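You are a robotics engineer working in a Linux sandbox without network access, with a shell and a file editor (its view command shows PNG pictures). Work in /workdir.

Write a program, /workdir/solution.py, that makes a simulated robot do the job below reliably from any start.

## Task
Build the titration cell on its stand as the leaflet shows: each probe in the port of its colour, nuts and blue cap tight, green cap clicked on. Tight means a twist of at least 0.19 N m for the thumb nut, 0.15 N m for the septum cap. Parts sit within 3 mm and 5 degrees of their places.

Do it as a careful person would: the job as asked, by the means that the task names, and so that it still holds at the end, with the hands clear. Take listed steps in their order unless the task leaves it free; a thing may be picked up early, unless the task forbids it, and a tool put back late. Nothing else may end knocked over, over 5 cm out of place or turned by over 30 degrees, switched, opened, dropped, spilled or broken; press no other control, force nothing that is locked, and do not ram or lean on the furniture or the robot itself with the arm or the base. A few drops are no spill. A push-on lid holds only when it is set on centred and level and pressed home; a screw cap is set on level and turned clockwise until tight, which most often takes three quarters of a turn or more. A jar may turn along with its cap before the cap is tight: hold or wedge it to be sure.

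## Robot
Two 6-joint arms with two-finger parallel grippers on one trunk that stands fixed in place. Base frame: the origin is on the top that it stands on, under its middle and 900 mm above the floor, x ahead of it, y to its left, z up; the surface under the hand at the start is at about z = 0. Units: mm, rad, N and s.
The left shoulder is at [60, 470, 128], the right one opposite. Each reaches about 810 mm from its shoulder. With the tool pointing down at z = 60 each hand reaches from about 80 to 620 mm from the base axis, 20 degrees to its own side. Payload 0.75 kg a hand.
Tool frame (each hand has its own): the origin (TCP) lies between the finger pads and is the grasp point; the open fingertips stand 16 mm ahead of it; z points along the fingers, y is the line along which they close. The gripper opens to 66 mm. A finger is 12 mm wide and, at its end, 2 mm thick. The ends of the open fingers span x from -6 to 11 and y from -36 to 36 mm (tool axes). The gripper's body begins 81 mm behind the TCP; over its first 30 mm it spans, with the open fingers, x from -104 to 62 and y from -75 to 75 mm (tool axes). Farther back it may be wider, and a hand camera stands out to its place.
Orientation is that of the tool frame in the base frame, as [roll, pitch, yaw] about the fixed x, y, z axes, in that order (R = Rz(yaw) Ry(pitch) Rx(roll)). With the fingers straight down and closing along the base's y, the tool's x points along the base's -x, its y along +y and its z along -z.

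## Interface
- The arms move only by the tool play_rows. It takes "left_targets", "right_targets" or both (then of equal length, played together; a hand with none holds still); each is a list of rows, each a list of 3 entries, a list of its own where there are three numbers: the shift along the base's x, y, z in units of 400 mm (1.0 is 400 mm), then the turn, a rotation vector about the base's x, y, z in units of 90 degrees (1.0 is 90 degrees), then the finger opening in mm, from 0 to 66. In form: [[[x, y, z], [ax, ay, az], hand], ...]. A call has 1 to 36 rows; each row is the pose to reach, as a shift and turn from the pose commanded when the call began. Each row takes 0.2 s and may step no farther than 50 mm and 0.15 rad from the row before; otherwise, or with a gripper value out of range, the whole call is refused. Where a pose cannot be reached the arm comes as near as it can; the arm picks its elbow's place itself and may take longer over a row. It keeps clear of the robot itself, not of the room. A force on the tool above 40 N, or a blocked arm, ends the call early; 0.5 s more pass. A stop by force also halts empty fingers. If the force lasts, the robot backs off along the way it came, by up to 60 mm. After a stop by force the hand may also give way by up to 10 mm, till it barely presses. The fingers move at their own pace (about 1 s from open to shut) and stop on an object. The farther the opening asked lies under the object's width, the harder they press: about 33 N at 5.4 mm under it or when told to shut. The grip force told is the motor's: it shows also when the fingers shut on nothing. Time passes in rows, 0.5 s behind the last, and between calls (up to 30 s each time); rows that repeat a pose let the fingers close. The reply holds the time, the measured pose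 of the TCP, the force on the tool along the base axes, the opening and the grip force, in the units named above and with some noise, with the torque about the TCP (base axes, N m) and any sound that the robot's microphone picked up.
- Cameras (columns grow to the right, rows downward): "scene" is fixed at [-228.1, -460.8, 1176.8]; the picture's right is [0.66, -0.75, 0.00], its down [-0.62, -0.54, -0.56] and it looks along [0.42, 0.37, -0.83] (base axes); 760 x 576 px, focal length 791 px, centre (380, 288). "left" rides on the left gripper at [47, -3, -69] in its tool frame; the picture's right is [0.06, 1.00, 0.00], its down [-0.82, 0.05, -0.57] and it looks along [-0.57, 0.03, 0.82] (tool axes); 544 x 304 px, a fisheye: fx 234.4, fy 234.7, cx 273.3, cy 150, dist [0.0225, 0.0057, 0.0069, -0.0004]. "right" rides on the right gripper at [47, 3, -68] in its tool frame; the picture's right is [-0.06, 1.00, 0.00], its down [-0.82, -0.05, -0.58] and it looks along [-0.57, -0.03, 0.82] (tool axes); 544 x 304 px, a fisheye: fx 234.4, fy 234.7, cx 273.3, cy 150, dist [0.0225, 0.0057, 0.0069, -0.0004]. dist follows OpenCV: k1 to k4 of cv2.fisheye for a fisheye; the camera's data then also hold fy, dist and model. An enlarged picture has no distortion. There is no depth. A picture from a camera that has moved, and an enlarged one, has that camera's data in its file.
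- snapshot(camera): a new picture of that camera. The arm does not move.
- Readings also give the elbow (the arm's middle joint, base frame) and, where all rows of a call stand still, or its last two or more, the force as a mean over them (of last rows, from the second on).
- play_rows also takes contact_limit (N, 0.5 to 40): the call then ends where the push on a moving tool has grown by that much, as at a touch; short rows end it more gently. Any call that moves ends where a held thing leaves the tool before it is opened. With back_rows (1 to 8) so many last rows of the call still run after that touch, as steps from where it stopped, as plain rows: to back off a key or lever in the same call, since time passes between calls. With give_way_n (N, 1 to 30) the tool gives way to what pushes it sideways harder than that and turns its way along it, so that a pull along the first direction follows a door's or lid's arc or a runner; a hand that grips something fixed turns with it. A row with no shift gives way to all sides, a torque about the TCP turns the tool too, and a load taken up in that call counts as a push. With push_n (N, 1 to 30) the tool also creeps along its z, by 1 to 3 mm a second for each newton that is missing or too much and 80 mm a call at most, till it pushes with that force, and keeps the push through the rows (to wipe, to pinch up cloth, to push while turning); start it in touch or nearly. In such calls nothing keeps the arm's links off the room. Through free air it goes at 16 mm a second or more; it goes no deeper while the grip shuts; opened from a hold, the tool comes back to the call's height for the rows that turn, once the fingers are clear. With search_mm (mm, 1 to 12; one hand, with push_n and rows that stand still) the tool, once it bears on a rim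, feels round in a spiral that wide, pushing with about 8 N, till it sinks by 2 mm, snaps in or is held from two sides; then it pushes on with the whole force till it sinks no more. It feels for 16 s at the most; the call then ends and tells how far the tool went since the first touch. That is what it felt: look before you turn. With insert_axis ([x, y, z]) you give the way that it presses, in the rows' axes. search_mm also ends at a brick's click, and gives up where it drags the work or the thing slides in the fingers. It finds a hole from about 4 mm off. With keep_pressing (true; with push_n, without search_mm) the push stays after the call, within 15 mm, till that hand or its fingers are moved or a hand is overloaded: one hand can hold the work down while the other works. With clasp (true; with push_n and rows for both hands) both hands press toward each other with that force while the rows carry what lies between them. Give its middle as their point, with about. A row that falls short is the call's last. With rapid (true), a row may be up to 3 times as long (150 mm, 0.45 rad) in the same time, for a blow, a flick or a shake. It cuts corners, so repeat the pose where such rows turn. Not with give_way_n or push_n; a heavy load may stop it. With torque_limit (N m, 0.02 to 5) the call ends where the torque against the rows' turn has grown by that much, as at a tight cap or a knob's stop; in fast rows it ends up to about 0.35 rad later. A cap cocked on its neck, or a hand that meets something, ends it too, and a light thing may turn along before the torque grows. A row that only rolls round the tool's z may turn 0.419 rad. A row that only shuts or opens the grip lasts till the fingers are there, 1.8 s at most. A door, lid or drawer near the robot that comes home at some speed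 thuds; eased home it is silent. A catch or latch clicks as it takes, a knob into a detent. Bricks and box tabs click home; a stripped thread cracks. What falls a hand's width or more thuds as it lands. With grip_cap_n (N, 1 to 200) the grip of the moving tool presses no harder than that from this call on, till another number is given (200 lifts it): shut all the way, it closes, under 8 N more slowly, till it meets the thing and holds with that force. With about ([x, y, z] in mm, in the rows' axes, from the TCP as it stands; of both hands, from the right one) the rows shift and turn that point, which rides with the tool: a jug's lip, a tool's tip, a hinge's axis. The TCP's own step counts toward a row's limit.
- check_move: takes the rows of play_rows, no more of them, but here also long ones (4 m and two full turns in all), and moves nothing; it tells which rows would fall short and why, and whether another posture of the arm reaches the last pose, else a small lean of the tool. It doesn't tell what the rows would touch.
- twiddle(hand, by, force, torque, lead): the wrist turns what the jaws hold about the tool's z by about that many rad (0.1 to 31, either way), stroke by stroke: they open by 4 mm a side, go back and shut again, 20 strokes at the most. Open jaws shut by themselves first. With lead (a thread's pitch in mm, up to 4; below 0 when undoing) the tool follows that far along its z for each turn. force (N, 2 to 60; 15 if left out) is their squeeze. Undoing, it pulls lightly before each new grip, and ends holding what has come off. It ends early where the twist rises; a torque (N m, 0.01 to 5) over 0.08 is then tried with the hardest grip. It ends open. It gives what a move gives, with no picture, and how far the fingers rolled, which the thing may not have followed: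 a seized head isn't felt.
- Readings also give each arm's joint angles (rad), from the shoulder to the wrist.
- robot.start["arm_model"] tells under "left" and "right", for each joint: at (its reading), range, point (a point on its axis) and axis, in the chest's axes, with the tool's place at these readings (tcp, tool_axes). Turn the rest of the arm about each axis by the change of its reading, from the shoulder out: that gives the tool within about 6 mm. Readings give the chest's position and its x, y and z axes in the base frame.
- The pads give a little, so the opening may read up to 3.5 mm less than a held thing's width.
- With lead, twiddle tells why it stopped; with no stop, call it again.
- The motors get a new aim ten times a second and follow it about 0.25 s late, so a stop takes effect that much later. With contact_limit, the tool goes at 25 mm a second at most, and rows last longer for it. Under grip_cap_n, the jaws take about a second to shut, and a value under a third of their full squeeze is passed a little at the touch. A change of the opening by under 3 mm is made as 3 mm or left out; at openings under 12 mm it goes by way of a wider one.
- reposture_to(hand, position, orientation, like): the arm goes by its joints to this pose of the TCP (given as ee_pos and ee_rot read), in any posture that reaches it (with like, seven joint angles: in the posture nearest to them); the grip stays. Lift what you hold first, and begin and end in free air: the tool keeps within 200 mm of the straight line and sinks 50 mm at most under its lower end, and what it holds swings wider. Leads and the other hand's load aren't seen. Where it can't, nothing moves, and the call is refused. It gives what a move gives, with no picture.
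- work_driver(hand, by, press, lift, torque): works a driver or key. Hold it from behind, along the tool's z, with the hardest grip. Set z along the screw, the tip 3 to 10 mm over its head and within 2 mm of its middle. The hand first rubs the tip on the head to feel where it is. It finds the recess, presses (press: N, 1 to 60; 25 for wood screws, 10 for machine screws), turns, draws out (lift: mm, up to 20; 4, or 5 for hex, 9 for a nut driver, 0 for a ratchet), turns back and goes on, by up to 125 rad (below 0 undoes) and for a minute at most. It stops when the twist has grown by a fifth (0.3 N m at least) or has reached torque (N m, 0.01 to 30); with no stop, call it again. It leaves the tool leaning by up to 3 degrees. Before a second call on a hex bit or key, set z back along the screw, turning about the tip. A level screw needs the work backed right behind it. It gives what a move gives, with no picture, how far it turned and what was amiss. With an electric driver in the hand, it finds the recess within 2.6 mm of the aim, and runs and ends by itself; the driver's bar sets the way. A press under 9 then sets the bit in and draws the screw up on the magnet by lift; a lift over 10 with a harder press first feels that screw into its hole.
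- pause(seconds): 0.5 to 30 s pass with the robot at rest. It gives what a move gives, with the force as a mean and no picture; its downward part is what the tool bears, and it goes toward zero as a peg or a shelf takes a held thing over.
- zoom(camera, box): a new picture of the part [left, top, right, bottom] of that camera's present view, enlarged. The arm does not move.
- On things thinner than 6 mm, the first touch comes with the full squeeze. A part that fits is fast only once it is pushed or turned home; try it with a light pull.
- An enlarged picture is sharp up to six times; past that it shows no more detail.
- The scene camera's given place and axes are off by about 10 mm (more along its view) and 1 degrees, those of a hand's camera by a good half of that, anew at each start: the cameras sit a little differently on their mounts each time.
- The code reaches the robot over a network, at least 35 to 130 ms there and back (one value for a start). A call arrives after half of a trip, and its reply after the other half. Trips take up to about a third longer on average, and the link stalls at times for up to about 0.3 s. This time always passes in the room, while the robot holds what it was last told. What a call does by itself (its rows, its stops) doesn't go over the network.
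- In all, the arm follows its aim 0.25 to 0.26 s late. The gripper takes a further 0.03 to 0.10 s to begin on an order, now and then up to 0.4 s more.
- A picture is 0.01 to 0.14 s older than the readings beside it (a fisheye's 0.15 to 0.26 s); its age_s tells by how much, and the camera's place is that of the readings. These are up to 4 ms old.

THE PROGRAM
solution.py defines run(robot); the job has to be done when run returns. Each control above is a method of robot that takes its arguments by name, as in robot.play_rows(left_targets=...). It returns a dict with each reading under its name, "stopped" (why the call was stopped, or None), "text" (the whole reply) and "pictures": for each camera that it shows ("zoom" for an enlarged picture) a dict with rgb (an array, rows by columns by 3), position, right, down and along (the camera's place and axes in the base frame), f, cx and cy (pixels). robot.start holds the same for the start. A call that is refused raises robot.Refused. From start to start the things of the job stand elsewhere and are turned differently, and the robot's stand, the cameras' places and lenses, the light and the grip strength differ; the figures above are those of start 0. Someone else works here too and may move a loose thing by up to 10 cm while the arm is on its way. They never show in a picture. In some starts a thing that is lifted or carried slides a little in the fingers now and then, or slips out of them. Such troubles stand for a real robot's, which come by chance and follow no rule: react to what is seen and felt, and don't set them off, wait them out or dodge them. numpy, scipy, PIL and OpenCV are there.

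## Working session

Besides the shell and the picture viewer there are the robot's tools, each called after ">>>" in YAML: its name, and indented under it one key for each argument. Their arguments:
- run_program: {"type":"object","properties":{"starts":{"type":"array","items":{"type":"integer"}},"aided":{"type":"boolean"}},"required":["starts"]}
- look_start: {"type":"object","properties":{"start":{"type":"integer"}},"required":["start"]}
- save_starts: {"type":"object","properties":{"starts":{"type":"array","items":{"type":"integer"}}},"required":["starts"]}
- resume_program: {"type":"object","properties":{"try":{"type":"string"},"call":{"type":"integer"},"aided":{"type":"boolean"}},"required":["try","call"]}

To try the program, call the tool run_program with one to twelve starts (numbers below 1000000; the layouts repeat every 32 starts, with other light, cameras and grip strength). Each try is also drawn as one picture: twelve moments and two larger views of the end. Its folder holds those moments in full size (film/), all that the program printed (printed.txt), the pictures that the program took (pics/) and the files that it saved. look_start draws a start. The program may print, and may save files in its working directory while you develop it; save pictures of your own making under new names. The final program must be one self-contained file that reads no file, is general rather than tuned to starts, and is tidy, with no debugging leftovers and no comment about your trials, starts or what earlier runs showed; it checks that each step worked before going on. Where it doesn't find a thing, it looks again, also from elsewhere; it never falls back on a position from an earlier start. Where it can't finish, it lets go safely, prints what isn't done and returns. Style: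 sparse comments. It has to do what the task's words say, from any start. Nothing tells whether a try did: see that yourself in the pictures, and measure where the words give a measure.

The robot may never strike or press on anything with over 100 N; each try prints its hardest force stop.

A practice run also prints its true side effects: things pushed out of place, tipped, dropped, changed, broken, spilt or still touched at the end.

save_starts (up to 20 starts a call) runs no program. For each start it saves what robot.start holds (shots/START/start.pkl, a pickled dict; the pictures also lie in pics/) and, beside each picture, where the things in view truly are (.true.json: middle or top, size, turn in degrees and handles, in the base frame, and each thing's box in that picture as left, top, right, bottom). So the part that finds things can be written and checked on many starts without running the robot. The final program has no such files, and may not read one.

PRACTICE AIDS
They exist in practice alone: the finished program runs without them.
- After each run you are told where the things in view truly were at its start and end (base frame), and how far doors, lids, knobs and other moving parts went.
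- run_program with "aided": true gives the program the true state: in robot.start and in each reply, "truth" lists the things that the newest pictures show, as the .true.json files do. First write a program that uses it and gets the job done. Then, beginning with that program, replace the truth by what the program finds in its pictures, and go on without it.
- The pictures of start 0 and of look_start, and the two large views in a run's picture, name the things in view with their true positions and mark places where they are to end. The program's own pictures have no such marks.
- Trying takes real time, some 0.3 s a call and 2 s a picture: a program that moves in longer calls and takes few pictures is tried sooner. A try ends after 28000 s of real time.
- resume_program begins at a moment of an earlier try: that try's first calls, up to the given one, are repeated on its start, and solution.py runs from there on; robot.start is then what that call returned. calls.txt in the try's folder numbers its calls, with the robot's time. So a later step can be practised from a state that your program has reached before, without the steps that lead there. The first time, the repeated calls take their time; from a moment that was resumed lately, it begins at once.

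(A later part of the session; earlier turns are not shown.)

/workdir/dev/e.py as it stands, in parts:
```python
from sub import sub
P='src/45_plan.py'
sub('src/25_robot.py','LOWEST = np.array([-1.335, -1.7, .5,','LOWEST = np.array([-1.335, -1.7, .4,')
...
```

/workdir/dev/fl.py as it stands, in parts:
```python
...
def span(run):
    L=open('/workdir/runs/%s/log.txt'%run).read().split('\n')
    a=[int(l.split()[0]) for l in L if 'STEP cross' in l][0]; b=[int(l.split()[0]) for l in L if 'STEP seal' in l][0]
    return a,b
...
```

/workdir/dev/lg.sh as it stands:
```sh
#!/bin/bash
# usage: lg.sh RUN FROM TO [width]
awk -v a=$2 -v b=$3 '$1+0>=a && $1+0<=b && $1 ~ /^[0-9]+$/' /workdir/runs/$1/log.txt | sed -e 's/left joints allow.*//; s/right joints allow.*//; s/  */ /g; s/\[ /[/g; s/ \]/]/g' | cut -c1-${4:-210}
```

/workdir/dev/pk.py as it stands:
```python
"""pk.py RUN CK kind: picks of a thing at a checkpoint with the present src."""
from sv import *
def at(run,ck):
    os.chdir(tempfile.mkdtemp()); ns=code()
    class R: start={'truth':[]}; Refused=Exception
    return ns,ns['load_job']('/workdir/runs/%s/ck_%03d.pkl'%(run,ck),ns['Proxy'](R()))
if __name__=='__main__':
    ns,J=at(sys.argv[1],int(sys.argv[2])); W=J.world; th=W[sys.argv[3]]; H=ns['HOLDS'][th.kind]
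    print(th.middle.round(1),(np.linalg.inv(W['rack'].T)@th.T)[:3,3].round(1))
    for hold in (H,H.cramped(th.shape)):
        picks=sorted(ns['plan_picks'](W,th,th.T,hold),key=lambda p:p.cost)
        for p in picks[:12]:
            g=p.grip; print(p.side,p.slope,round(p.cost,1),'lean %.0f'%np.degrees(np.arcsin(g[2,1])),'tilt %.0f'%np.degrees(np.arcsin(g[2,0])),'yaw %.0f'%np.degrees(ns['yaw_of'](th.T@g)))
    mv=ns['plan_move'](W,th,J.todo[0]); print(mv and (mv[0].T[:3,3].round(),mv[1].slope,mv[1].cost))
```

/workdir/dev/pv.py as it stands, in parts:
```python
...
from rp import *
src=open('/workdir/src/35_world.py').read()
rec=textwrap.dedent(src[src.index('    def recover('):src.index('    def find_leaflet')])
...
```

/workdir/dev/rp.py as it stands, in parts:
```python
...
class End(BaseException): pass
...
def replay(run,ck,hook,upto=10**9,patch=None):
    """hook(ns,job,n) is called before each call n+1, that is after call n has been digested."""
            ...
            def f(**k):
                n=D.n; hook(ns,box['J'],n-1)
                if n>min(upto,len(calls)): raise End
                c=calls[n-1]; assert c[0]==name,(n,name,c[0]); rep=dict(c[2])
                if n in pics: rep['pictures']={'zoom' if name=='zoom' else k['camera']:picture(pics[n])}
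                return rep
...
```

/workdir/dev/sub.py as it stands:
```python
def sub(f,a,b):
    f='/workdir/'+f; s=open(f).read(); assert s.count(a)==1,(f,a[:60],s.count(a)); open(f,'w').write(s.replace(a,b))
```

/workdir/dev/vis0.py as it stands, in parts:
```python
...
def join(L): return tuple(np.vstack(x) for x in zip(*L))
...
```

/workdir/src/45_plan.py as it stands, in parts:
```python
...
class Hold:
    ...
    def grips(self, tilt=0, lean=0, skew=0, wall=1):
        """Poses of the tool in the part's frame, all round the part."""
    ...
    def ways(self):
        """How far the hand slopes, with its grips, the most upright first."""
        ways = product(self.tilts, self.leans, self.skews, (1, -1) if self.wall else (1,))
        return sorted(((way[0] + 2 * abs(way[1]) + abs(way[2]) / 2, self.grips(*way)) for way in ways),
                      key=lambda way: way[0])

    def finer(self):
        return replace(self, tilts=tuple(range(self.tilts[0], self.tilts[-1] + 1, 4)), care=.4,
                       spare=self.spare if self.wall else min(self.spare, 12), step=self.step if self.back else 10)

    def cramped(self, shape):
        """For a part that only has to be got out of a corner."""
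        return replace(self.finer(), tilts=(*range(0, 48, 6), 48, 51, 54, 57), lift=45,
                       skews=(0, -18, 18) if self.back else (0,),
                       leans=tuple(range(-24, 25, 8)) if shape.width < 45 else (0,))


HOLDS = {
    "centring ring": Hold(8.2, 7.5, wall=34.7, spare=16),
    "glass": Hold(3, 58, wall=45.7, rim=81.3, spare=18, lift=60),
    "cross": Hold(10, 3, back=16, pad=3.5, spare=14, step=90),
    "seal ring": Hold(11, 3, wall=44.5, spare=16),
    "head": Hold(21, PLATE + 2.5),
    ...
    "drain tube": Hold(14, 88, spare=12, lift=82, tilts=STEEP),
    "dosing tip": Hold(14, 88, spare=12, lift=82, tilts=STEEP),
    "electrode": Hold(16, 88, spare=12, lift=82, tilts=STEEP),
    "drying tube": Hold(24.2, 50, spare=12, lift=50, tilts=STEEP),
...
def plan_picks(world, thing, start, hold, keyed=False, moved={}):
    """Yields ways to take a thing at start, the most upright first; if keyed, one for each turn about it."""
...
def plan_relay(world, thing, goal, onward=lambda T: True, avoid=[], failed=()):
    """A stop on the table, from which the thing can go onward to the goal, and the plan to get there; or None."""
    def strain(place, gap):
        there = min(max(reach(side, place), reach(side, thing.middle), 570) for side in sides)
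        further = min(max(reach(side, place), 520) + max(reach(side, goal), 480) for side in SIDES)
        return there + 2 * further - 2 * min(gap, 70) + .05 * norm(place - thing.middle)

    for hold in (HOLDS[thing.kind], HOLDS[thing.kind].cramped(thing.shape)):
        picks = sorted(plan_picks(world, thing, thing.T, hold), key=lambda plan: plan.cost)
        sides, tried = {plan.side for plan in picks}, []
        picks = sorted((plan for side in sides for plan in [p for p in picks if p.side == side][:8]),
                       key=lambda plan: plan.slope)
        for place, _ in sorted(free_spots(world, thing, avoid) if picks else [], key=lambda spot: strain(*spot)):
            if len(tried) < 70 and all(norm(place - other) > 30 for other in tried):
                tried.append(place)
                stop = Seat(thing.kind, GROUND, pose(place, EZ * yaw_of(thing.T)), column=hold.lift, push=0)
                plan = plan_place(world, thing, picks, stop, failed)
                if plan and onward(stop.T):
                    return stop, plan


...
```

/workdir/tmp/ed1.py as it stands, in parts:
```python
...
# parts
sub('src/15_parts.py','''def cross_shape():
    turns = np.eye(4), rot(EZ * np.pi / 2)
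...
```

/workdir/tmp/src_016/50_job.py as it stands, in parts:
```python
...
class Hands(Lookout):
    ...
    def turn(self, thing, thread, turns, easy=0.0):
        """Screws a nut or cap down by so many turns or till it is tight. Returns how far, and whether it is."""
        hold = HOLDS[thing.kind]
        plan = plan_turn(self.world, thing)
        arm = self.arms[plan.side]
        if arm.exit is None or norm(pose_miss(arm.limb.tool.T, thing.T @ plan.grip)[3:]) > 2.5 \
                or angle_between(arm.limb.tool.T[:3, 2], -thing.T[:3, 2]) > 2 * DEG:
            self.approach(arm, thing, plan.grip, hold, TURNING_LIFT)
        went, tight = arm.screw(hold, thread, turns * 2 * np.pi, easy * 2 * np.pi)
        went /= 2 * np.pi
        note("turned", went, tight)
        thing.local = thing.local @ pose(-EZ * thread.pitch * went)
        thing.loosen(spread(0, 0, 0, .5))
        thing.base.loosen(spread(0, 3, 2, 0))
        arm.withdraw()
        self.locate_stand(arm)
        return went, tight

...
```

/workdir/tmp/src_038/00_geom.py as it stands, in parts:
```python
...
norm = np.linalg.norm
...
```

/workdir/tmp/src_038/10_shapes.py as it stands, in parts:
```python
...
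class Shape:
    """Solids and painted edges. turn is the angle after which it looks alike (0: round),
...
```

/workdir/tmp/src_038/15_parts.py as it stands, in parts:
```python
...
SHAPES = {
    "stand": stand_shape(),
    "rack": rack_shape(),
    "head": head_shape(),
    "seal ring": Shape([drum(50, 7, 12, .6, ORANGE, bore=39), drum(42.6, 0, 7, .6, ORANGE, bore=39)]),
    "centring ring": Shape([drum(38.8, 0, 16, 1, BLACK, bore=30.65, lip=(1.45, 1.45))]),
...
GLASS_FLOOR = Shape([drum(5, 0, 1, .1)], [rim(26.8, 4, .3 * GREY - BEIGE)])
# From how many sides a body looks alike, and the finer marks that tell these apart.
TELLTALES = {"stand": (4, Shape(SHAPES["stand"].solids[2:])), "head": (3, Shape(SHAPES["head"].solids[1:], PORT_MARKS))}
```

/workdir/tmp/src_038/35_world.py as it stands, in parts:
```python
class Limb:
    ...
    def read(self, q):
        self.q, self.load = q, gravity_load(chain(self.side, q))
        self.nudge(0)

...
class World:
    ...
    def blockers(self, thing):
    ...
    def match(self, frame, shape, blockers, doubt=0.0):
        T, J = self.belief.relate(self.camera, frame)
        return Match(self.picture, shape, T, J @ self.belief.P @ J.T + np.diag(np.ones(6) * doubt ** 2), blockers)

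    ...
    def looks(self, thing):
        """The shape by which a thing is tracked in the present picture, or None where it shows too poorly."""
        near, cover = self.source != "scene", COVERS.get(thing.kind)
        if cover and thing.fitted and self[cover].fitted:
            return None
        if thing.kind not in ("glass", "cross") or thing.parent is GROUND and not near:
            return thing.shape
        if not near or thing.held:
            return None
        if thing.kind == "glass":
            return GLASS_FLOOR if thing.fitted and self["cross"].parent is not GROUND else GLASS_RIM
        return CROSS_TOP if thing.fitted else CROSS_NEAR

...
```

View /workdir/tmp/m.png

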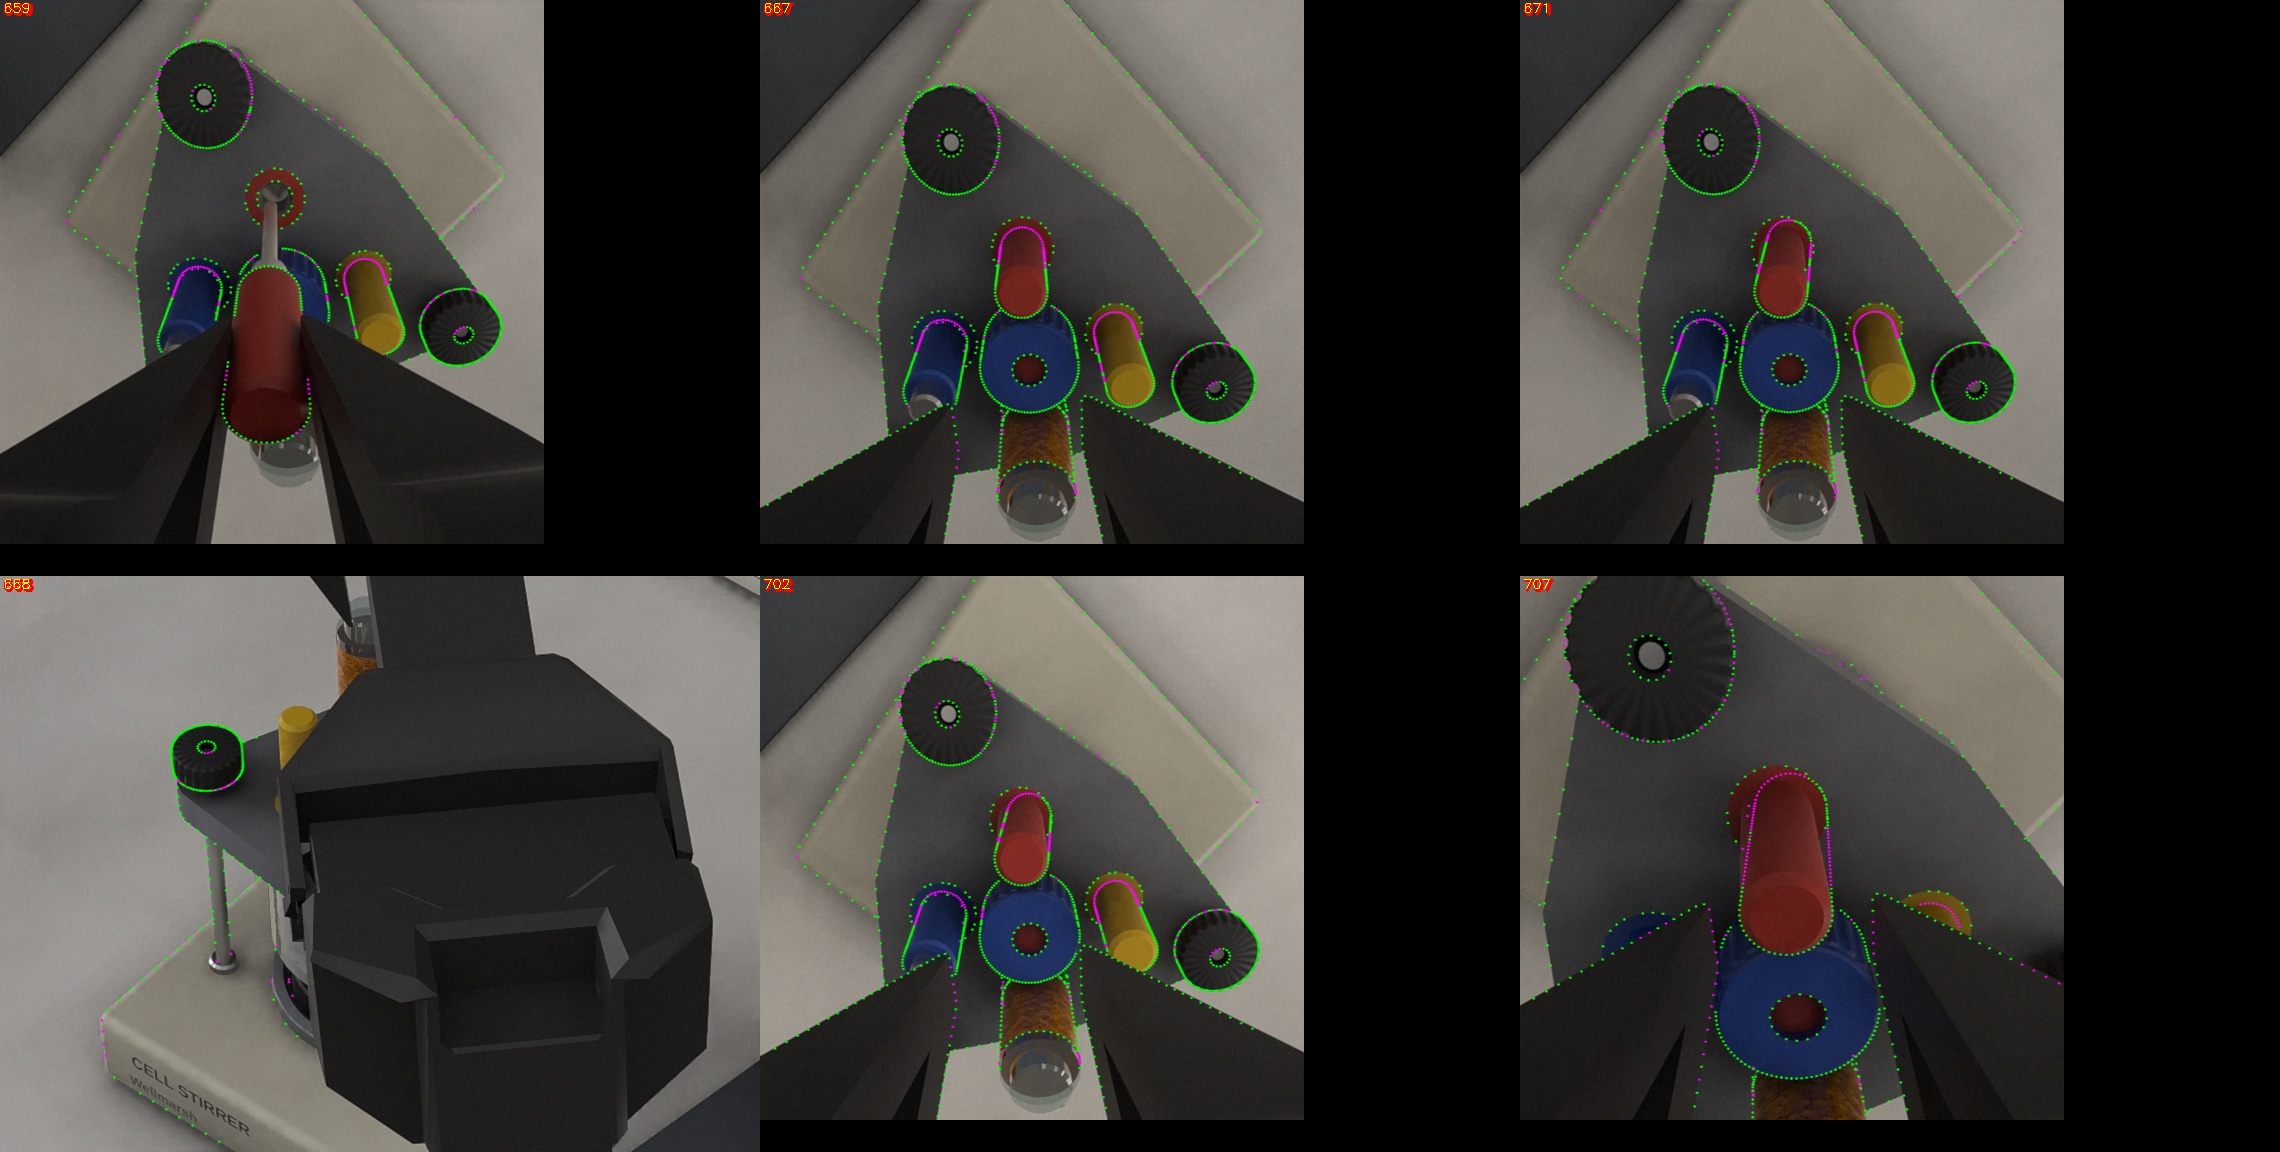

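```bash
cd /workdir; bash dev/lg.sh 038_start66 192 207 220; echo; bash dev/lg.sh 038_start75 212 240 220; echo; bash dev/lg.sh 038_start78 172 184 220
```

```text
192 . play l 29 t378 p [288.4 83.8 215.1] F [-4. 7.3 -5.6] Mz -0.03 q-0.33 w 21.10 32.70 
193 . play l 4 t379 p [268.3 68.9 216.6] F [-3.6 8.1 -5.9] Mz -0.01 q-0.39 w 21.10 33.20 
194 # l f219 rack100/0 head91/2 elec100/5 blue100/0 nut94/2
194 head true [276. 70. 199.] tilt1 z[182.0, 216.0] est-true [0.9 -3.6 0.5] inhand [0.1 0.3 -0.2 -0.9 -0.1 0.1] | stand e [1.7 -3.9 0.9]
195 . play l 5 t381 p [269. 67.6 195.4] F [1.2 -2.2 0.4] Mz -0.01 q-0.38 w 21.10 32.90 
196 # s f2160 rack100/1 head78/0 seal100/1 blue100/0 gree100/0 nut100/0 stan59/0
196 head true [276. 69. 178.] tilt0 z[162.0, 194.0] est-true [1.2 -4.6 0.3] inhand [0.1 0.2 -0.2 -0.8 -0.1 0.1] | stand e [1.7 -3.8 0.9]
197 # l f219 rack100/1 head89/0 elec100/3 blue100/2 nut100/1 nut94/0
197 head true [276. 69. 178.] tilt0 z[162.0, 194.0] est-true [1.6 -4.1 0.5] inhand [0.2 0.2 -0.3 -0.8 -0. 0.1] | stand e [1.7 -3.8 0.9]
198 . play l 3 t382 p [268.8 67.6 192.2] F [4.5 -8. 0.8] Mz -0.01 q-0.38 w 21.10 33.10 
199 . play l 3 t383 p [268.7 67.9 191.1] F [3.3 -8.7 0.9] Mz -0.01 q-0.38 w 21.10 32.90 
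200 . play l 5 t385 p [268.4 67.3 182.1] F [2.4 -7.5 -0.3] Mz 0.04 q-0.38 w 21.10 33.20 
201 . play l 7 t387 p [267. 67.9 172.5] F [-1.6 5.3 -4.6] Mz 0.00 q-0.38 w 21.10 33.20 stopped in row 6 (left hand): the force on the tool changed by as much as was asked; the commanded pose now lies on the row's line, a
201 trouble stopped in row 6 (left hand): the force on the tool changed by as much as was asked; the commanded pose now lies on the row's line, as far along as the tool got
201 entered 14.33
202 . play l 5 t389 p [267.4 67.7 162.7] F [-0.7 2.3 -1.2] Mz -0.04 q-0.39 w 21.10 32.80 
202 seated 4.64
203 . play l 2 t390 p [267.7 67.2 163.1] F [-2.5 5.7 -3.9] Mz 0.03 q-0.39 w 21.10 33.40 
204 . play l 1 t391 p [268.2 67.6 163.6] F [-3.7 6.5 -3.2] Mz 0.00 q-0.40 w 29.10 0.00 
205 . play l 9 t393 p [269.8 66.2 213.9] F [-3.4 8. -3.3] Mz 0.02 q-0.41 w 29.10 0.10 
206 # l f219 fing96/0 rack100/1 head97/0 elec91/6 dosi100/3 blue100/1 gree88/3 nut100/0 nut94/0 stan71/1
206 head true [275. 70. 141.] tilt0 z[125.0, 157.0] est-true [1.4 -4.5 -0.3] | stand e [1.6 -3.9 0.9]
207 # s f2450 rack100/0!(13) head95/1 blue100/0 gree100/0 nut100/0 stan57/1
207 head true [275. 70. 141.] tilt0 z[125.0, 157.0] est-true [1.3 -4.7 -0.5] | stand e [1.6 -3.9 0.9]
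207 ended [(True, False), (True, False)] [0.02 0.16 0.07 -0.21 -0.44 -0.91]
207 STEP nut real 539 cpu 54
207 PICK nut left slope 24 [495. -11. 8.]

212 . play l 29 t396 p [258. 221.4 215.5] F [3.5 -5. 0.3] Mz 0.00 q1.20 w 21.10 29.10 
213 # l f219 rack100/1 head85/2 drai100/0 dryi89/1 stan100/0!(12)
213 head true [259. 212. 199.] tilt1 z[182.0, 216.0] est-true [6.6 -5.7 -0.9] inhand [0. 0.1 -0.1 -0.2 0.3 -0.5] | stand e [6.5 -5.9 1.3]
214 . play l 4 t398 p [258.6 223. 196.] F [3.1 -5.6 -0.3] Mz 0.04 q1.20 w 21.10 28.60 
215 # s f1907 rack84/1 head92/1 seal99/0 nut100/0 stan69/1
215 head true [260. 214. 180.] tilt1 z[163.0, 197.0] est-true [6.3 -6.8 -0.9] inhand [0.1 0.3 0. -0.3 0.3 -0.5] | stand e [6.5 -5.9 1.3]
216 # l f219 rack97/0 head85/0 drai100/1 dryi86/2 stan100/1!(12)
216 head true [260. 214. 180.] tilt1 z[163.0, 197.0] est-true [6.2 -6.2 -0.6] inhand [-0. 0.2 -0.1 -0.3 0.3 -0.6] | stand e [6.5 -5.9 1.3]
217 . play l 3 t400 p [258.3 222.4 190.8] F [2.4 -3.7 0.3] Mz 0.02 q1.19 w 21.10 28.80 
218 . play l 5 t401 p [257. 223. 179.3] F [1.8 -1.4 0.6] Mz 0.03 q1.20 w 21.10 29.30 
219 . play l 7 t403 p [257.1 223. 171.5] F [0. 0.6 -3.3] Mz -0.05 q1.20 w 21.10 29.10 stopped in row 5 (left hand): the force on the tool changed by as much as was asked; the commanded pose now lies on the row's line, as
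219 trouble stopped in row 5 (left hand): the force on the tool changed by as much as was asked; the commanded pose now lies on the row's line, as far along as the tool got
219 entered 12.95
220 . play l 5 t405 p [257.1 223.1 171.5] F [1.4 0.9 11.2] Mz -0.07 q1.19 w 21.10 29.00 
220 seated 12.96
221 . play l 2 t406 p [257.1 223. 171.4] F [1.2 -0.6 -5.6] Mz 0.02 q1.19 w 21.10 29.20 
222 . play l 1 t407 p [255.6 225.4 171.7] F [-2.5 3.7 -1.3] Mz -0.01 q1.19 w 29.10 0.00 
223 . play l 9 t409 p [255.5 226.1 216.] F [-1. 0.1 -3.1] Mz -0.02 q1.18 w 29.10 0.00 
224 # l f219 fing95/0 rack100/0 head93/0 drai100/0 dryi88/0 nut100/0 stan90/2
224 head true [259. 214. 155.] tilt0 z[139.0, 171.0] est-true [6.4 -7.1 -0.3] | stand e [6.5 -5.9 1.3]
225 # s f2234 head85/0 seal100/0 stan69/0
225 head true [259. 214. 155.] tilt0 z[139.0, 171.0] est-true [6.2 -7.1 -0.5] | stand e [6.5 -5.9 1.3]
225 ended [(True, False), (True, False)] [-0.1 0.01 0.06 -0.51 -0.44 12.7]
225 PICK head left slope 0 [265. 207. 155.]
226 . play l 3 t411 p [257.5 223.6 239.7] F [1.3 -0.5 -2.6] Mz -0.01 q1.20 w 29.10 0.00 
227 # l f329 fing100/0 rack100/0 head96/0 nut86/0 stan88/1
227 head true [259. 214. 155.] tilt0 z[139.0, 171.0] est-true [6.2 -7. -0.4] | stand e [6.5 -5.9 1.3]
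228 . play l 6 t413 p [257.3 222.3 195.2] F [0.8 -0.9 2.5] Mz 0.02 q1.20 w 29.10 0.00 
229 # l f242 fing93/0 rack100/1 head92/1 drai100/0 nut100/0 stan94/1
229 head true [259. 214. 155.] tilt0 z[139.0, 171.0] est-true [6.2 -7. -0.4] | stand e [6.5 -5.9 1.3]
230 . play l 5 t415 p [256.1 224. 170.6] F [0.4 -0.4 2.9] Mz 0.03 q1.20 w 29.10 0.10 
231 . play l 3 t416 p [256.6 223.5 170.8] F [-1.5 1.2 -0.9] Mz 0.01 q1.20 w 29.10 0.10 
232 . play l 2 t417 p [256.6 223.5 170.8] F [1.4 -0.9 -0.3] Mz 0.00 q1.20 w 29.10 0.10 
233 . play l 1 t418 p [256.7 223.1 171.] F [0.6 -1.3 -0.1] Mz -0.04 q1.20 w 21.10 29.20 
233 PLACE head [253.39 206.14 125.84]
234 . play l 5 t419 p [257.2 222.6 166.8] F [1.5 -1.4 -0.3] Mz -0.03 q1.20 w 21.10 29.30 stopped in row 3 (left hand): the force on the tool changed by as much as was asked; the commanded pose now lies on the row's line,
234 trouble stopped in row 3 (left hand): the force on the tool changed by as much as was asked; the commanded pose now lies on the row's line, as far along as the tool got
234 entered 8.54
235 . play l 5 t421 p [257.2 222.9 165.5] F [5.4 -5.8 3.] Mz -0.03 q1.20 w 21.10 28.30 
235 seated 7.24
236 . play l 2 t422 p [256.9 223. 166.6] F [2.2 -2.1 -0.6] Mz 0.05 q1.20 w 21.10 28.80 
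237 . play l 1 t423 p [255.9 224.9 167.1] F [-1.1 1.2 -1.] Mz -0.01 q1.20 w 29.10 0.10 
238 . play l 11 t426 p [255. 225.2 244.8] F [-1.4 1.2 -4.1] Mz -0.02 q1.20 w 29.10 0.00 
239 # l f249 fing99/0 rack97/0 head100/0 drai100/0 nut80/0 stan79/2
239 head true [259. 213. 141.] tilt0 z[125.0, 157.0] est-true [6.6 -6.2 -0.8] | stand e [6.5 -5.9 1.3]
240 # s f2245 head94/0 stan63/0
240 head true [259. 213. 141.] tilt0 z[125.0, 157.0] est-true [6.5 -6.2 -0.8] | stand e [6.5 -5.9 1.3]
240 ended [(True, False), (True, False)] [-0.09 0.03 0.05 -0.38 -0.2 -1.65]
240 STEP nut real 542 cpu 42
240 PICK nut left slope 0 [239. 77. 12.]

172 # l f219 rack100/0!(12) head87/0 blue96/0
172 head true [333. 182. 198.] tilt0 z[181.0, 215.0] est-true [1.2 -2.5 -0.3] inhand [-0.3 0.1 0.1 -0.7 -1.2 0.4] | stand e [1.8 -2.4 0.3]
173 . play l 4 t333 p [327.3 174.8 192.8] F [0.6 -1.1 0.1] Mz -0.02 q0.72 w 21.60 32.80 
174 # s f2103 rack90/0 head72/0 drai100/0 seal96/0 blue97/1 gree100/0 nut93/0 nut78/0 nut89/0 sept100/0 stan57/0
174 head true [333. 180. 178.] tilt0 z[161.0, 194.0] est-true [1.6 -2. -0.4] inhand [-0.2 0.1 0.1 -0.6 -1.2 0.5] | stand e [1.8 -2.4 0.3]
175 # l f219 rack100/0!(10) head88/0 blue97/0 stan81/1!(5)
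175 head true [333. 180. 178.] tilt0 z[161.0, 194.0] est-true [1.8 -2.1 -0.4] inhand [-0.3 0.1 0.1 -0.7 -1.2 0.5] | stand e [1.8 -2.4 0.3]
176 . play l 3 t334 p [326.8 174.7 188.6] F [4.3 -6. -1.1] Mz 0.04 q0.72 w 21.60 33.20 
177 . play l 5 t336 p [327.3 174.9 178.6] F [0.9 -0.3 1.3] Mz 0.02 q0.72 w 21.60 33.00 
178 . play l 7 t338 p [326.7 175.7 170.5] F [-3.3 2.3 -3.6] Mz 0.01 q0.72 w 21.60 33.10 stopped in row 6 (left hand): the force on the tool changed by as much as was asked; the commanded pose now lies on the row's line, 
178 trouble stopped in row 6 (left hand): the force on the tool changed by as much as was asked; the commanded pose now lies on the row's line, as far along as the tool got
178 entered 14.51
179 . play l 5 t339 p [326.8 175.3 163.1] F [1.2 -1.8 -0.3] Mz -0.03 q0.72 w 21.60 33.40 
179 seated 7.18
180 . play l 2 t340 p [327. 175.1 161.9] F [-2.8 3.4 -4.1] Mz 0.03 q0.72 w 21.60 33.10 
181 . play l 1 t342 p [327.2 175.2 162.] F [-0.1 0.7 -0.2] Mz -0.02 q0.72 w 29.40 0.10 
182 . play l 9 t344 p [328.3 173.8 212.5] F [-0.5 -0.6 -2.7] Mz 0.01 q0.72 w 29.40 0.10 
183 # l f219 fing81/0 rack100/0 head96/0 blue95/0 nut100/1 stan68/2
183 head true [333. 181. 141.] tilt0 z[125.0, 157.0] est-true [1.2 -2.3 -0.3] | stand e [1.8 -2.4 0.3]
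184 # s f2581 rack97/2 head74/0 drai100/0 gree100/0 nut95/0 sept100/0 stan57/0
184 head true [333. 181. 141.] tilt0 z[125.0, 157.0] est-true [1.1 -2.3 -0.2] | stand e [1.7 -2.4 0.3]
184 ended [(True, False), (True, False)] [-0.12 0.13 -0.03 -0.48 0.27 0.02]
184 STEP nut real 505 cpu 53
184 PICK nut left slope 0 [461. 74. 8.]
```

```bash
cd /workdir; for r in $(ls runs | grep -E "^03[3-8]_"); do bash dev/sm.sh $r | tr ';' '\n' | grep -E " head [lr]" | grep " e" | sed -E 's/\[[0-9]+ trouble stopped[^]]*\]/[STOP]/' | sed "s/^/$r/" ; done | awk '{print}' | grep -E "STOP|e[5-9]|e1[0-9]|FEEL"
```

```text
033_start10 198 head l24 e28 [220 FEEL 25.59] e-0 s-0.4 <++ t0.1 a1.0 z-0.8>
033_start12 142 head l0 e29 [160 FEEL 29.30] e1 s0.8 <+. t0.1 a0.5 z0.2>
033_start5 179 head l0 [STOP] e13 s6.0 <++ t0.1 a0.1 z-1.1>
036_start11 276 head l0 [STOP] e12 s6.9 <+. t0.1 a0.3 z-0.9>
036_start16 185 head l0 [STOP] e10 s5.8 <++ t0.1 a0.4 z-1.4>
036_start2 157 head l0 e14 s14.4 <++ t0.2 a0.7 z14.0>
036_start42 151 head l24 e14 s8.3 <++ t0.1 a1.0 z-0.2>
036_start46 152 head l0 [STOP] e13 s5.9 <++ t0.0 a0.6 z-0.9>
036_start47 297 head r0 e13 s13.0 <++ t0.1 a1.1 z13.1>
036_start8 170 head l0 [STOP] e14 s13.7 <++ t0.1 a1.0 z13.2>
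036_start8 197 head l0 [STOP] e8 s8.0 <++ t0.1 a0.5 z-1.1>
037_start64 167 head l0 e13 s13.5 <++ t0.2 a0.8 z13.4>
037_start65 168 head l0 [STOP] e8 s7.3 <++ t0.2 a0.4 z-0.6>
037_start76 153 head l0 e13 s13.1 <++ t0.1 a0.3 z14.4>
037_start76 177 head l0 e12 s12.0 <++ t0.1 a0.4 z-0.7>
037_start81 304 head r0 e13 s13.1 <++ t0.1 a0.8 z13.2>
038_start66 181 head l0 [STOP] e14 s4.6 <++ t0.2 a0.5 z-0.9>
038_start75 202 head l0 [STOP] e13 s13.0 <++ t0.1 a0.7 z12.7>
038_start75 225 head l0 [STOP] e9 s7.2 <++ t0.1 a0.4 z-1.6>
038_start78 161 head l0 [STOP] e15 s7.2 <++ t0.2 a0.6 z0.0>grep: /workdir/runs/034_start5/log.txt: No such file or directory
grep: /workdir/runs/035_start5/log.txt: No such file or directory
```

```bash
cd /workdir/dev; python - <<'E'
from sub import sub
sub('src/45_plan.py','''(way[0] + 2 * abs(way[1]) + abs(way[2]) / 2, self.grips(*way))''','''(way[0] + 2 * norm(way[1:3], 1), self.grips(*way))''')
sub('src/45_plan.py','''    def cramped(self, shape):
        """For a part that only has to be got out of a corner."""
        return replace(self.finer(), tilts=(*range(0, 48, 6), 48, 51, 54, 57), lift=45,
''','''    def cramped(self, shape, care=.4):
        """For a part that only has to be got out of a corner."""
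        return replace(self.finer(), tilts=(*range(0, 48, 6), 48, 51, 54, 57), lift=38, care=care,
''')
sub('src/45_plan.py','''    for hold in (HOLDS[thing.kind], HOLDS[thing.kind].cramped(thing.shape)):
        picks = sorted(plan_picks(world, thing, thing.T, hold), key=lambda plan: plan.cost)
''','''    hold = HOLDS[thing.kind]
    for holds in ([hold], [hold.cramped(thing.shape, care) for care in (.4, 0)]):
        picks = sorted((plan._replace(cost=plan.cost + 20 * (not each.care)) for each in holds
                        for plan in plan_picks(world, thing, thing.T, each)), key=lambda plan: plan.cost)
''')
sub('src/45_plan.py','''column=hold.lift, push=0)
                plan = plan_place''','''column=holds[0].lift, push=0)
                plan = plan_place''')
sub('src/15_parts.py','''# From how many sides''','''# The foot of a probe does not show against its port, which has the same colour.
PROBE_TOPS = {kind: Shape(SHAPES[kind].solids, trim=lambda p: p[:, 2] > 84)
              for kind in ("drain tube", "dosing tip", "electrode")}
# From how many sides''')
sub('src/35_world.py','''            return None
        if thing.kind not in ("glass", "cross") or''','''            return None
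        if thing.fitted and thing.kind in PROBE_TOPS:
            return PROBE_TOPS[thing.kind]
        if thing.kind not in ("glass", "cross") or''')
E
python pk.py 038_start99 650 septum | tail -1 &  python pk.py 038_start83 109 cross; wait
cat > pt.py <<'E'
"""scores of seated probes at inspection, old and new shapes"""
from rp import *
import re
for run in sys.argv[1:]:
    log=open('/workdir/runs/%s/log.txt'%run).read()
    cks=[int(m[1]) for m in re.finditer(r'(\d+) STEP (drain tube|dosing tip|electrode)',log)]
    out=[]
    def patch(ns):
        W=ns['World']; tr=W.track
        tops={k:ns['Shape'](ns['SHAPES'][k].solids,trim=lambda p:p[:,2]>84) for k in("drain tube","dosing tip","electrode")}
        def t(self,th):
            if th.fitted and th.kind in tops and th is ns['D'].focus:
                a,b=(self.match(th,s,self.blockers(th)) for s in (th.shape,tops[th.kind]))
                if a.shown>.15 or b.shown>.15: out.append('%s%s %.0f(%.0f)>%.0f(%.0f)/%.0f z%.1f'%(self.source[0],th.kind[:4],a.score*100,a.shown*100,b.score*100,b.shown*100,b.surprise,b.twist[5]))
            return tr(self,th)
        W.track=t
    for ck in cks:
        try: replay(run,ck,lambda *a:None,upto=ck+30,patch=patch)
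        except AssertionError as e: out.append('diverged')
    print(run,'  '.join(out),flush=True)
E
python pt.py 038_start74 038_start82 038_start69 038_start76 > ../tmp/a.txt 2>&1 & python pt.py 038_start80 038_start78 038_start100 038_start66; wait; cat ../tmp/a.txt
```

```text
[ 505.8 -253.5    5.7] [-20.9 157.8  -0.2]
right 12.0 29.0 lean 0 tilt -12 yaw 83
right 18.0 35.5 lean 0 tilt -18 yaw 83
right 36.0 46.6 lean 0 tilt 0 yaw 65
right 42.0 47.7 lean 0 tilt -6 yaw 65
right 48.0 57.9 lean 0 tilt -12 yaw 65
right 58.0 69.6 lean -8 tilt -6 yaw 156
right 58.0 72.9 lean 8 tilt -6 yaw -26
right 74.0 82.1 lean -16 tilt -6 yaw 156
right 76.0 83.4 lean 8 tilt -24 yaw 61
right 76.0 97.7 lean -8 tilt -24 yaw 104
right 82.0 102.9 lean 8 tilt -30 yaw 60
right 84.0 105.2 lean -24 tilt 0 yaw -169
(array([ 308., -272.,    4.]), np.float64(12.0), np.float64(29.031909514420306))
(array([340., -80.,   0.]), np.float64(32.0), np.float64(75.02022106266884))
038_start80 ldrai 68(88)>100(100)/0 z0.5  sdrai 68(100)>100(100)/1 z-0.5  rdosi 100(16)>100(29)/0 z0.5  sdosi 62(39)>100(28)/0 z-0.0  lelec 0(8)>0(16)/0 z0.0  selec 96(63)>97(100)/0 z0.1
038_start78 ldosi 100(34)>100(63)/0 z0.5  sdosi 82(91)>100(100)/0 z-0.1  lelec 93(19)>93(39)/0 z-0.5  selec 85(79)>97(96)/1 z0.3  ldrai 53(100)>93(100)/0 z0.6  sdrai 98(51)>98(92)/0 z0.1
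038_start100 rdosi 100(53)>100(97)/1 z1.0  sdosi 73(100)>100(100)/1 z-0.8  rdrai 58(94)>98(100)/0 z0.4  sdrai 73(100)>100(100)/0 z-0.4  relec 89(26)>89(52)/0 z0.5  selec 80(67)>93(94)/0 z-0.1
038_start66 relec 79(66)>90(100)/0 z0.0  selec 60(100)>96(100)/0 z-0.0  rdosi 100(19)>100(35)/0 z0.2  sdosi 59(86)>100(74)/0 z-0.2  rdrai 75(76)>100(100)/1 z0.7  sdrai 67(100)>100(100)/1 z-0.5
038_start74 relec 42(100)>72(100)/0 z-0.0  relec 42(100)>72(100)/0 z0.0  relec 39(100)>72(100)/0 z0.2  rdosi 62(100)>95(100)/1 z0.6  rdrai 54(100)>93(100)/0 z0.6  rdrai 40(100)>93(100)/1 z2.7  rdrai 59(100)>92(100)/1 z3.3  rdrai 56(100)>67(100)/0 z0.4
038_start82 ldrai 68(87)>100(100)/1 z0.8  sdrai 31(71)>89(47)/0 z-0.2  ldosi 100(37)>100(68)/0 z0.4  sdosi 36(77)>82(57)/0 z-0.4
038_start69 ldrai 69(87)>100(100)/0 z0.7  sdrai 78(91)>100(100)/1 z-0.7  ldosi 100(12)>100(22)/0 z0.0  sdosi 71(100)>100(100)/0 z-0.1  relec 0(10)>0(20)/0 z0.0  selec 77(42)>100(46)/1 z-0.4
038_start76 relec 75(100)>94(100)/0 z0.1  rdosi 92(68)>100(100)/1 z0.7  rdrai 63(100)>100(100)/1 z0.6
```

```bash
cd /workdir; ls runs/038_start74 | grep -v ck_ ; head -c 1500 runs/038_start74/calls.txt; wc runs/038_start74/calls.txt
```

```text
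calls.pkl
calls.txt
film
film.png
log.txt
ov
pics
printed.txt
solution.py
1 1.8 s play_rows
2 9.6 s play_rows
3 12.8 s play_rows
4 14.1 s play_rows
5 21.1 s play_rows
6 21.2 s snapshot
7 26.2 s zoom
8 30.0 s zoom
9 33.1 s zoom
10 36.9 s zoom
11 45.5 s play_rows
12 45.6 s zoom
13 51.5 s play_rows
14 51.6 s zoom
15 56.9 s play_rows
16 57.0 s zoom
17 63.8 s play_rows
18 63.9 s zoom
19 69.9 s play_rows
20 70.0 s zoom
21 76.0 s play_rows
22 76.0 s zoom
23 83.1 s play_rows
24 88.9 s play_rows
25 94.1 s play_rows
26 94.2 s zoom
27 98.8 s play_rows
28 99.0 s zoom
29 103.6 s play_rows
30 103.7 s zoom
31 109.0 s play_rows
32 109.1 s zoom
33 113.7 s play_rows
34 113.8 s zoom
35 118.9 s play_rows
36 119.0 s zoom
37 126.2 s play_rows
38 132.0 s play_rows
39 132.1 s snapshot
40 141.5 s play_rows
41 146.5 s play_rows
42 146.6 s zoom
43 146.8 s zoom
44 148.7 s play_rows
45 148.8 s zoom
46 150.6 s play_rows
47 151.8 s play_rows
48 153.0 s play_rows
49 156.0 s play_rows
50 157.0 s play_rows
51 159.1 s play_rows
52 161.7 s play_rows
53 161.8 s zoom
54 162.0 s zoom
55 162.2 s zoom
56 162.3 s zoom
57 162.5 s zoom
58 162.7 s zoom
59 162.9 s zoom
60 169.6 s play_rows
61 174.0 s play_rows
62 179.8 s play_rows
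63 185.1 s play_rows
64 186.9 s play_rows
65 187.0 s zoom
66 192.6 s play_rows
67 194.6 s play_rows
68 194.7 s zoom
69 196.6 s play_rows
70 196.7 s zoom
71 198.2 s play_rows
72 199.4 s play_rows
73 200.4 s play_rows
74 201.6 s play_rows
75 204.4 s play_rows
76 204.5 s snapshot
77 209.4 s play_rows
78 209.5 s zoom
79 212.3 s play_rows
80 212.3 s zoom
81 214.1 s play_r  769  3076 15993 runs/038_start74/calls.txt
```

```bash
cd /workdir; bash dev/lg.sh 032_start14 44 50 330; echo;  bash dev/lg.sh 036_start47 217 223 330; echo; bash dev/lg.sh 038_start76 103 113 330; cd dev; cat slides.py | head -30
```

```text
 44 # l f297 fing84/0 cent94/0
 44 centring ring true [437. 347. 8.] tilt0 z[0.0, 16.0] est-true [1.4 -0.7 -0.1] | stand e [1.1 -0.8 0.]
 45 . play l 4 t110 p [447.5 378.5 24.] F [-0.5 0.2 1.9] Mz -0.02 q-0.01 w 24.80 0.10 
 46 . play l 1 t112 p [447.6 379. 23.7] F [-0.4 1.3 4.1] Mz 0.05 q-0.01 w 7.20 26.70 
 46 PLACE centring ring [322.09 175.21 37.55]
 47 . play l 8 t114 p [448. 380.4 84.9] F [1.3 -0.9 0.8] Mz 0.02 q-0.01 w 0.00 21.70 stopped in row 5 (left hand): the held thing left the tool; the commanded pose is now the measured one stopped in row 5 (left hand): the held thing left the tool; the commanded pose is now the measured one
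 47 trouble the centring ring has slipped out of the fingers
 47 FIND centring ring
 48 # s f1890 head100/0 seal96/0 stan73/0
 48 found centring ring [439.9 348.94 8.] true [439. 349. 8.] tilt0 z[0.0, 16.0] est-true [0.9 -0.1 -0.]
 48 PICK centring ring left slope 12 [440. 349. 8.]
 49 . play l 3 t116 p [447. 380.3 91.5] F [1.1 -0.4 -3.7] Mz 0.01 q-0.01 w 0.00 21.20 
 50 . play l 3 t117 p [449.2 381.3 93.5] F [1.9 -1.4 -2.9] Mz 0.00 q-0.02 w 24.10 0.00 

217 . play l 1 t393 p [611.7 229. 28.] F [-0.6 -0.1 2.9] Mz -0.03 q-0.30 w 8.80 32.80 
217 PLACE cross [340. -32. 0.]
218 . play l 11 t396 p [609.7 229.3 97.7] F [0.7 -0.2 -3.5] Mz 0.03 q-0.27 w 8.80 33.20 
219 # s f684 rack100/0 head79/0 drai100/0 seal97/0 gree95/0 nut100/0 nut100/0 nut86/0 sept100/1 stan70/0
219 cross true [620. 217. 79.] tilt7 z[70.0, 88.0] est-true [-0.3 1.8 -4.4] inhand [0.1 -0.3 0. 0.2 0.6 0.3] | stand e [2.2 -0.7 0.9]
220 . play l 22 t401 p [332. -14.8 91.8] F [-1.2 1.8 0.] Mz -0.01 q0.21 w 0.00 23.50 stopped in row 21 (left hand): the held thing left the tool; the commanded pose is now the measured one stopped in row 21 (left hand): the held thing left the tool; the commanded pose is now the measured one
220 trouble the cross has slipped out of the fingers
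220 FIND cross
221 # s f2282 rack96/2 drai100/0 dosi100/0!(14) dryi85/1 sept98/0 stan77/0!(9)
221 found cross [338.17 -31.78 5.75] true [336. -32. 6.] tilt0 z[0.0, 12.0] est-true [2.2 0.2 -0.3]
221 PICK cross right slope 13 [338. -32. 6.]
222 . play l 35 t409 p [244.5 671.2 301.1] F [3.6 3.4 2.8] Mz 0.03 q0.03 w 0.00 23.50 
223 . play l 11 t412 p [185.4 672.5 311.] F [2. 1.4 1.] Mz -0.01 q0.02 w 0.00 23.80 

103 . play l 4 t222 p [457.3 163. 22.7] F [1.1 0. 2.] Mz -0.07 q-0.55 w 21.50 0.10 
104 . play l 2 t223 p [456.9 162.7 22.7] F [-1.9 1.7 -0.5] Mz 0.03 q-0.56 w 21.50 0.00 
105 . play l 1 t224 p [457.1 162.9 22.8] F [-0.6 0.2 -0.6] Mz 0.02 q-0.56 w 8.90 23.70 
105 PLACE cross [274.85 44.93 42.41]
106 . play l 16 t227 p [457.1 162. 99.1] F [1. -0.1 -0.2] Mz -0.03 q-0.52 w 0.00 18.60 stopped in row 8 (left hand): the held thing left the tool; the commanded pose is now the measured one stopped in row 8 (left hand): the held thing left the tool; the commanded pose is now the measured one
106 trouble the cross has slipped out of the fingers
106 FIND cross
107 # s f2797 rack78/1!(9) head100/5!(11) gree100/2 stan68/1
107 RECOVER cross False
108 . play l 9 t230 p [456.2 162.5 140.1] F [1.5 -0.5 -3.5] Mz 0.05 q-0.51 w 0.00 19.00 
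109 . play l 10 t232 p [408.3 150.4 346.2] F [0.8 -0.7 -2.5] Mz -0.02 q-0.57 w 0.00 18.90 
110 # l f260 fing58/1 rack100/1 drai92/0 dryi79/0 gree97/0 nut95/0 nut100/0 nut90/0 sept87/1 stan65/0 glas38/0!(62)
110 RECOVER cross False
111 . play l 17 t237 p [343.5 249.9 322.9] F [4.9 -3.7 3.3] Mz 0.03 q1.00 w 0.00 18.50 
112 . play l 6 t239 p [323. 274.4 319.6] F [4.7 -3.7 3.2] Mz -0.02 q1.41 w 0.00 19.20 
113 # l f260 fing63/1 seal91/1 stan65/1
113 RECOVER cross False
113 found cross [467.61 155.07 5.75] true [472. 153. 6.] tilt0 z[0.0, 12.0] est-true [-4.4 2.1 -0.3]
113 PICK cross left slope 13 [468. 155. 6.]
import re,sys,numpy as np
for run in sys.argv[1:]:
    out=[]; cur=None; n=0
    for l in open('/workdir/runs/%s/log.txt'%run):
        if ' PICK ' in l: cur=None; base=None
        m=re.match(r'\s*(\d+)\s+(.*?) true \[(.*?)\] tilt(\d+) z.*? est-true \[(.*?)\]( inhand \[(.*?)\])?',l)
        if not m: continue
        e=np.array(m[5].split(),float)
        if not m[6]: base=e; cur=None; continue
        h=np.array(m[7].split(),float)
        if cur is None: n+=1; cur=[0,0]
        bad=int(m[4])>5 or (base is not None and np.linalg.norm(e-base)>4.5) or np.linalg.norm(h[:2])>5 or np.linalg.norm(h[3:])>3.5
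        if bad and not cur[0]: cur[0]=1; out.append('   %s %s tilt%s d%s inhand%s'%(m[1],m[2],m[4],(e-base).round(1) if base is not None else '',h))
    print(run,n,'carries'); print('\n'.join(out)) if out else 0
```

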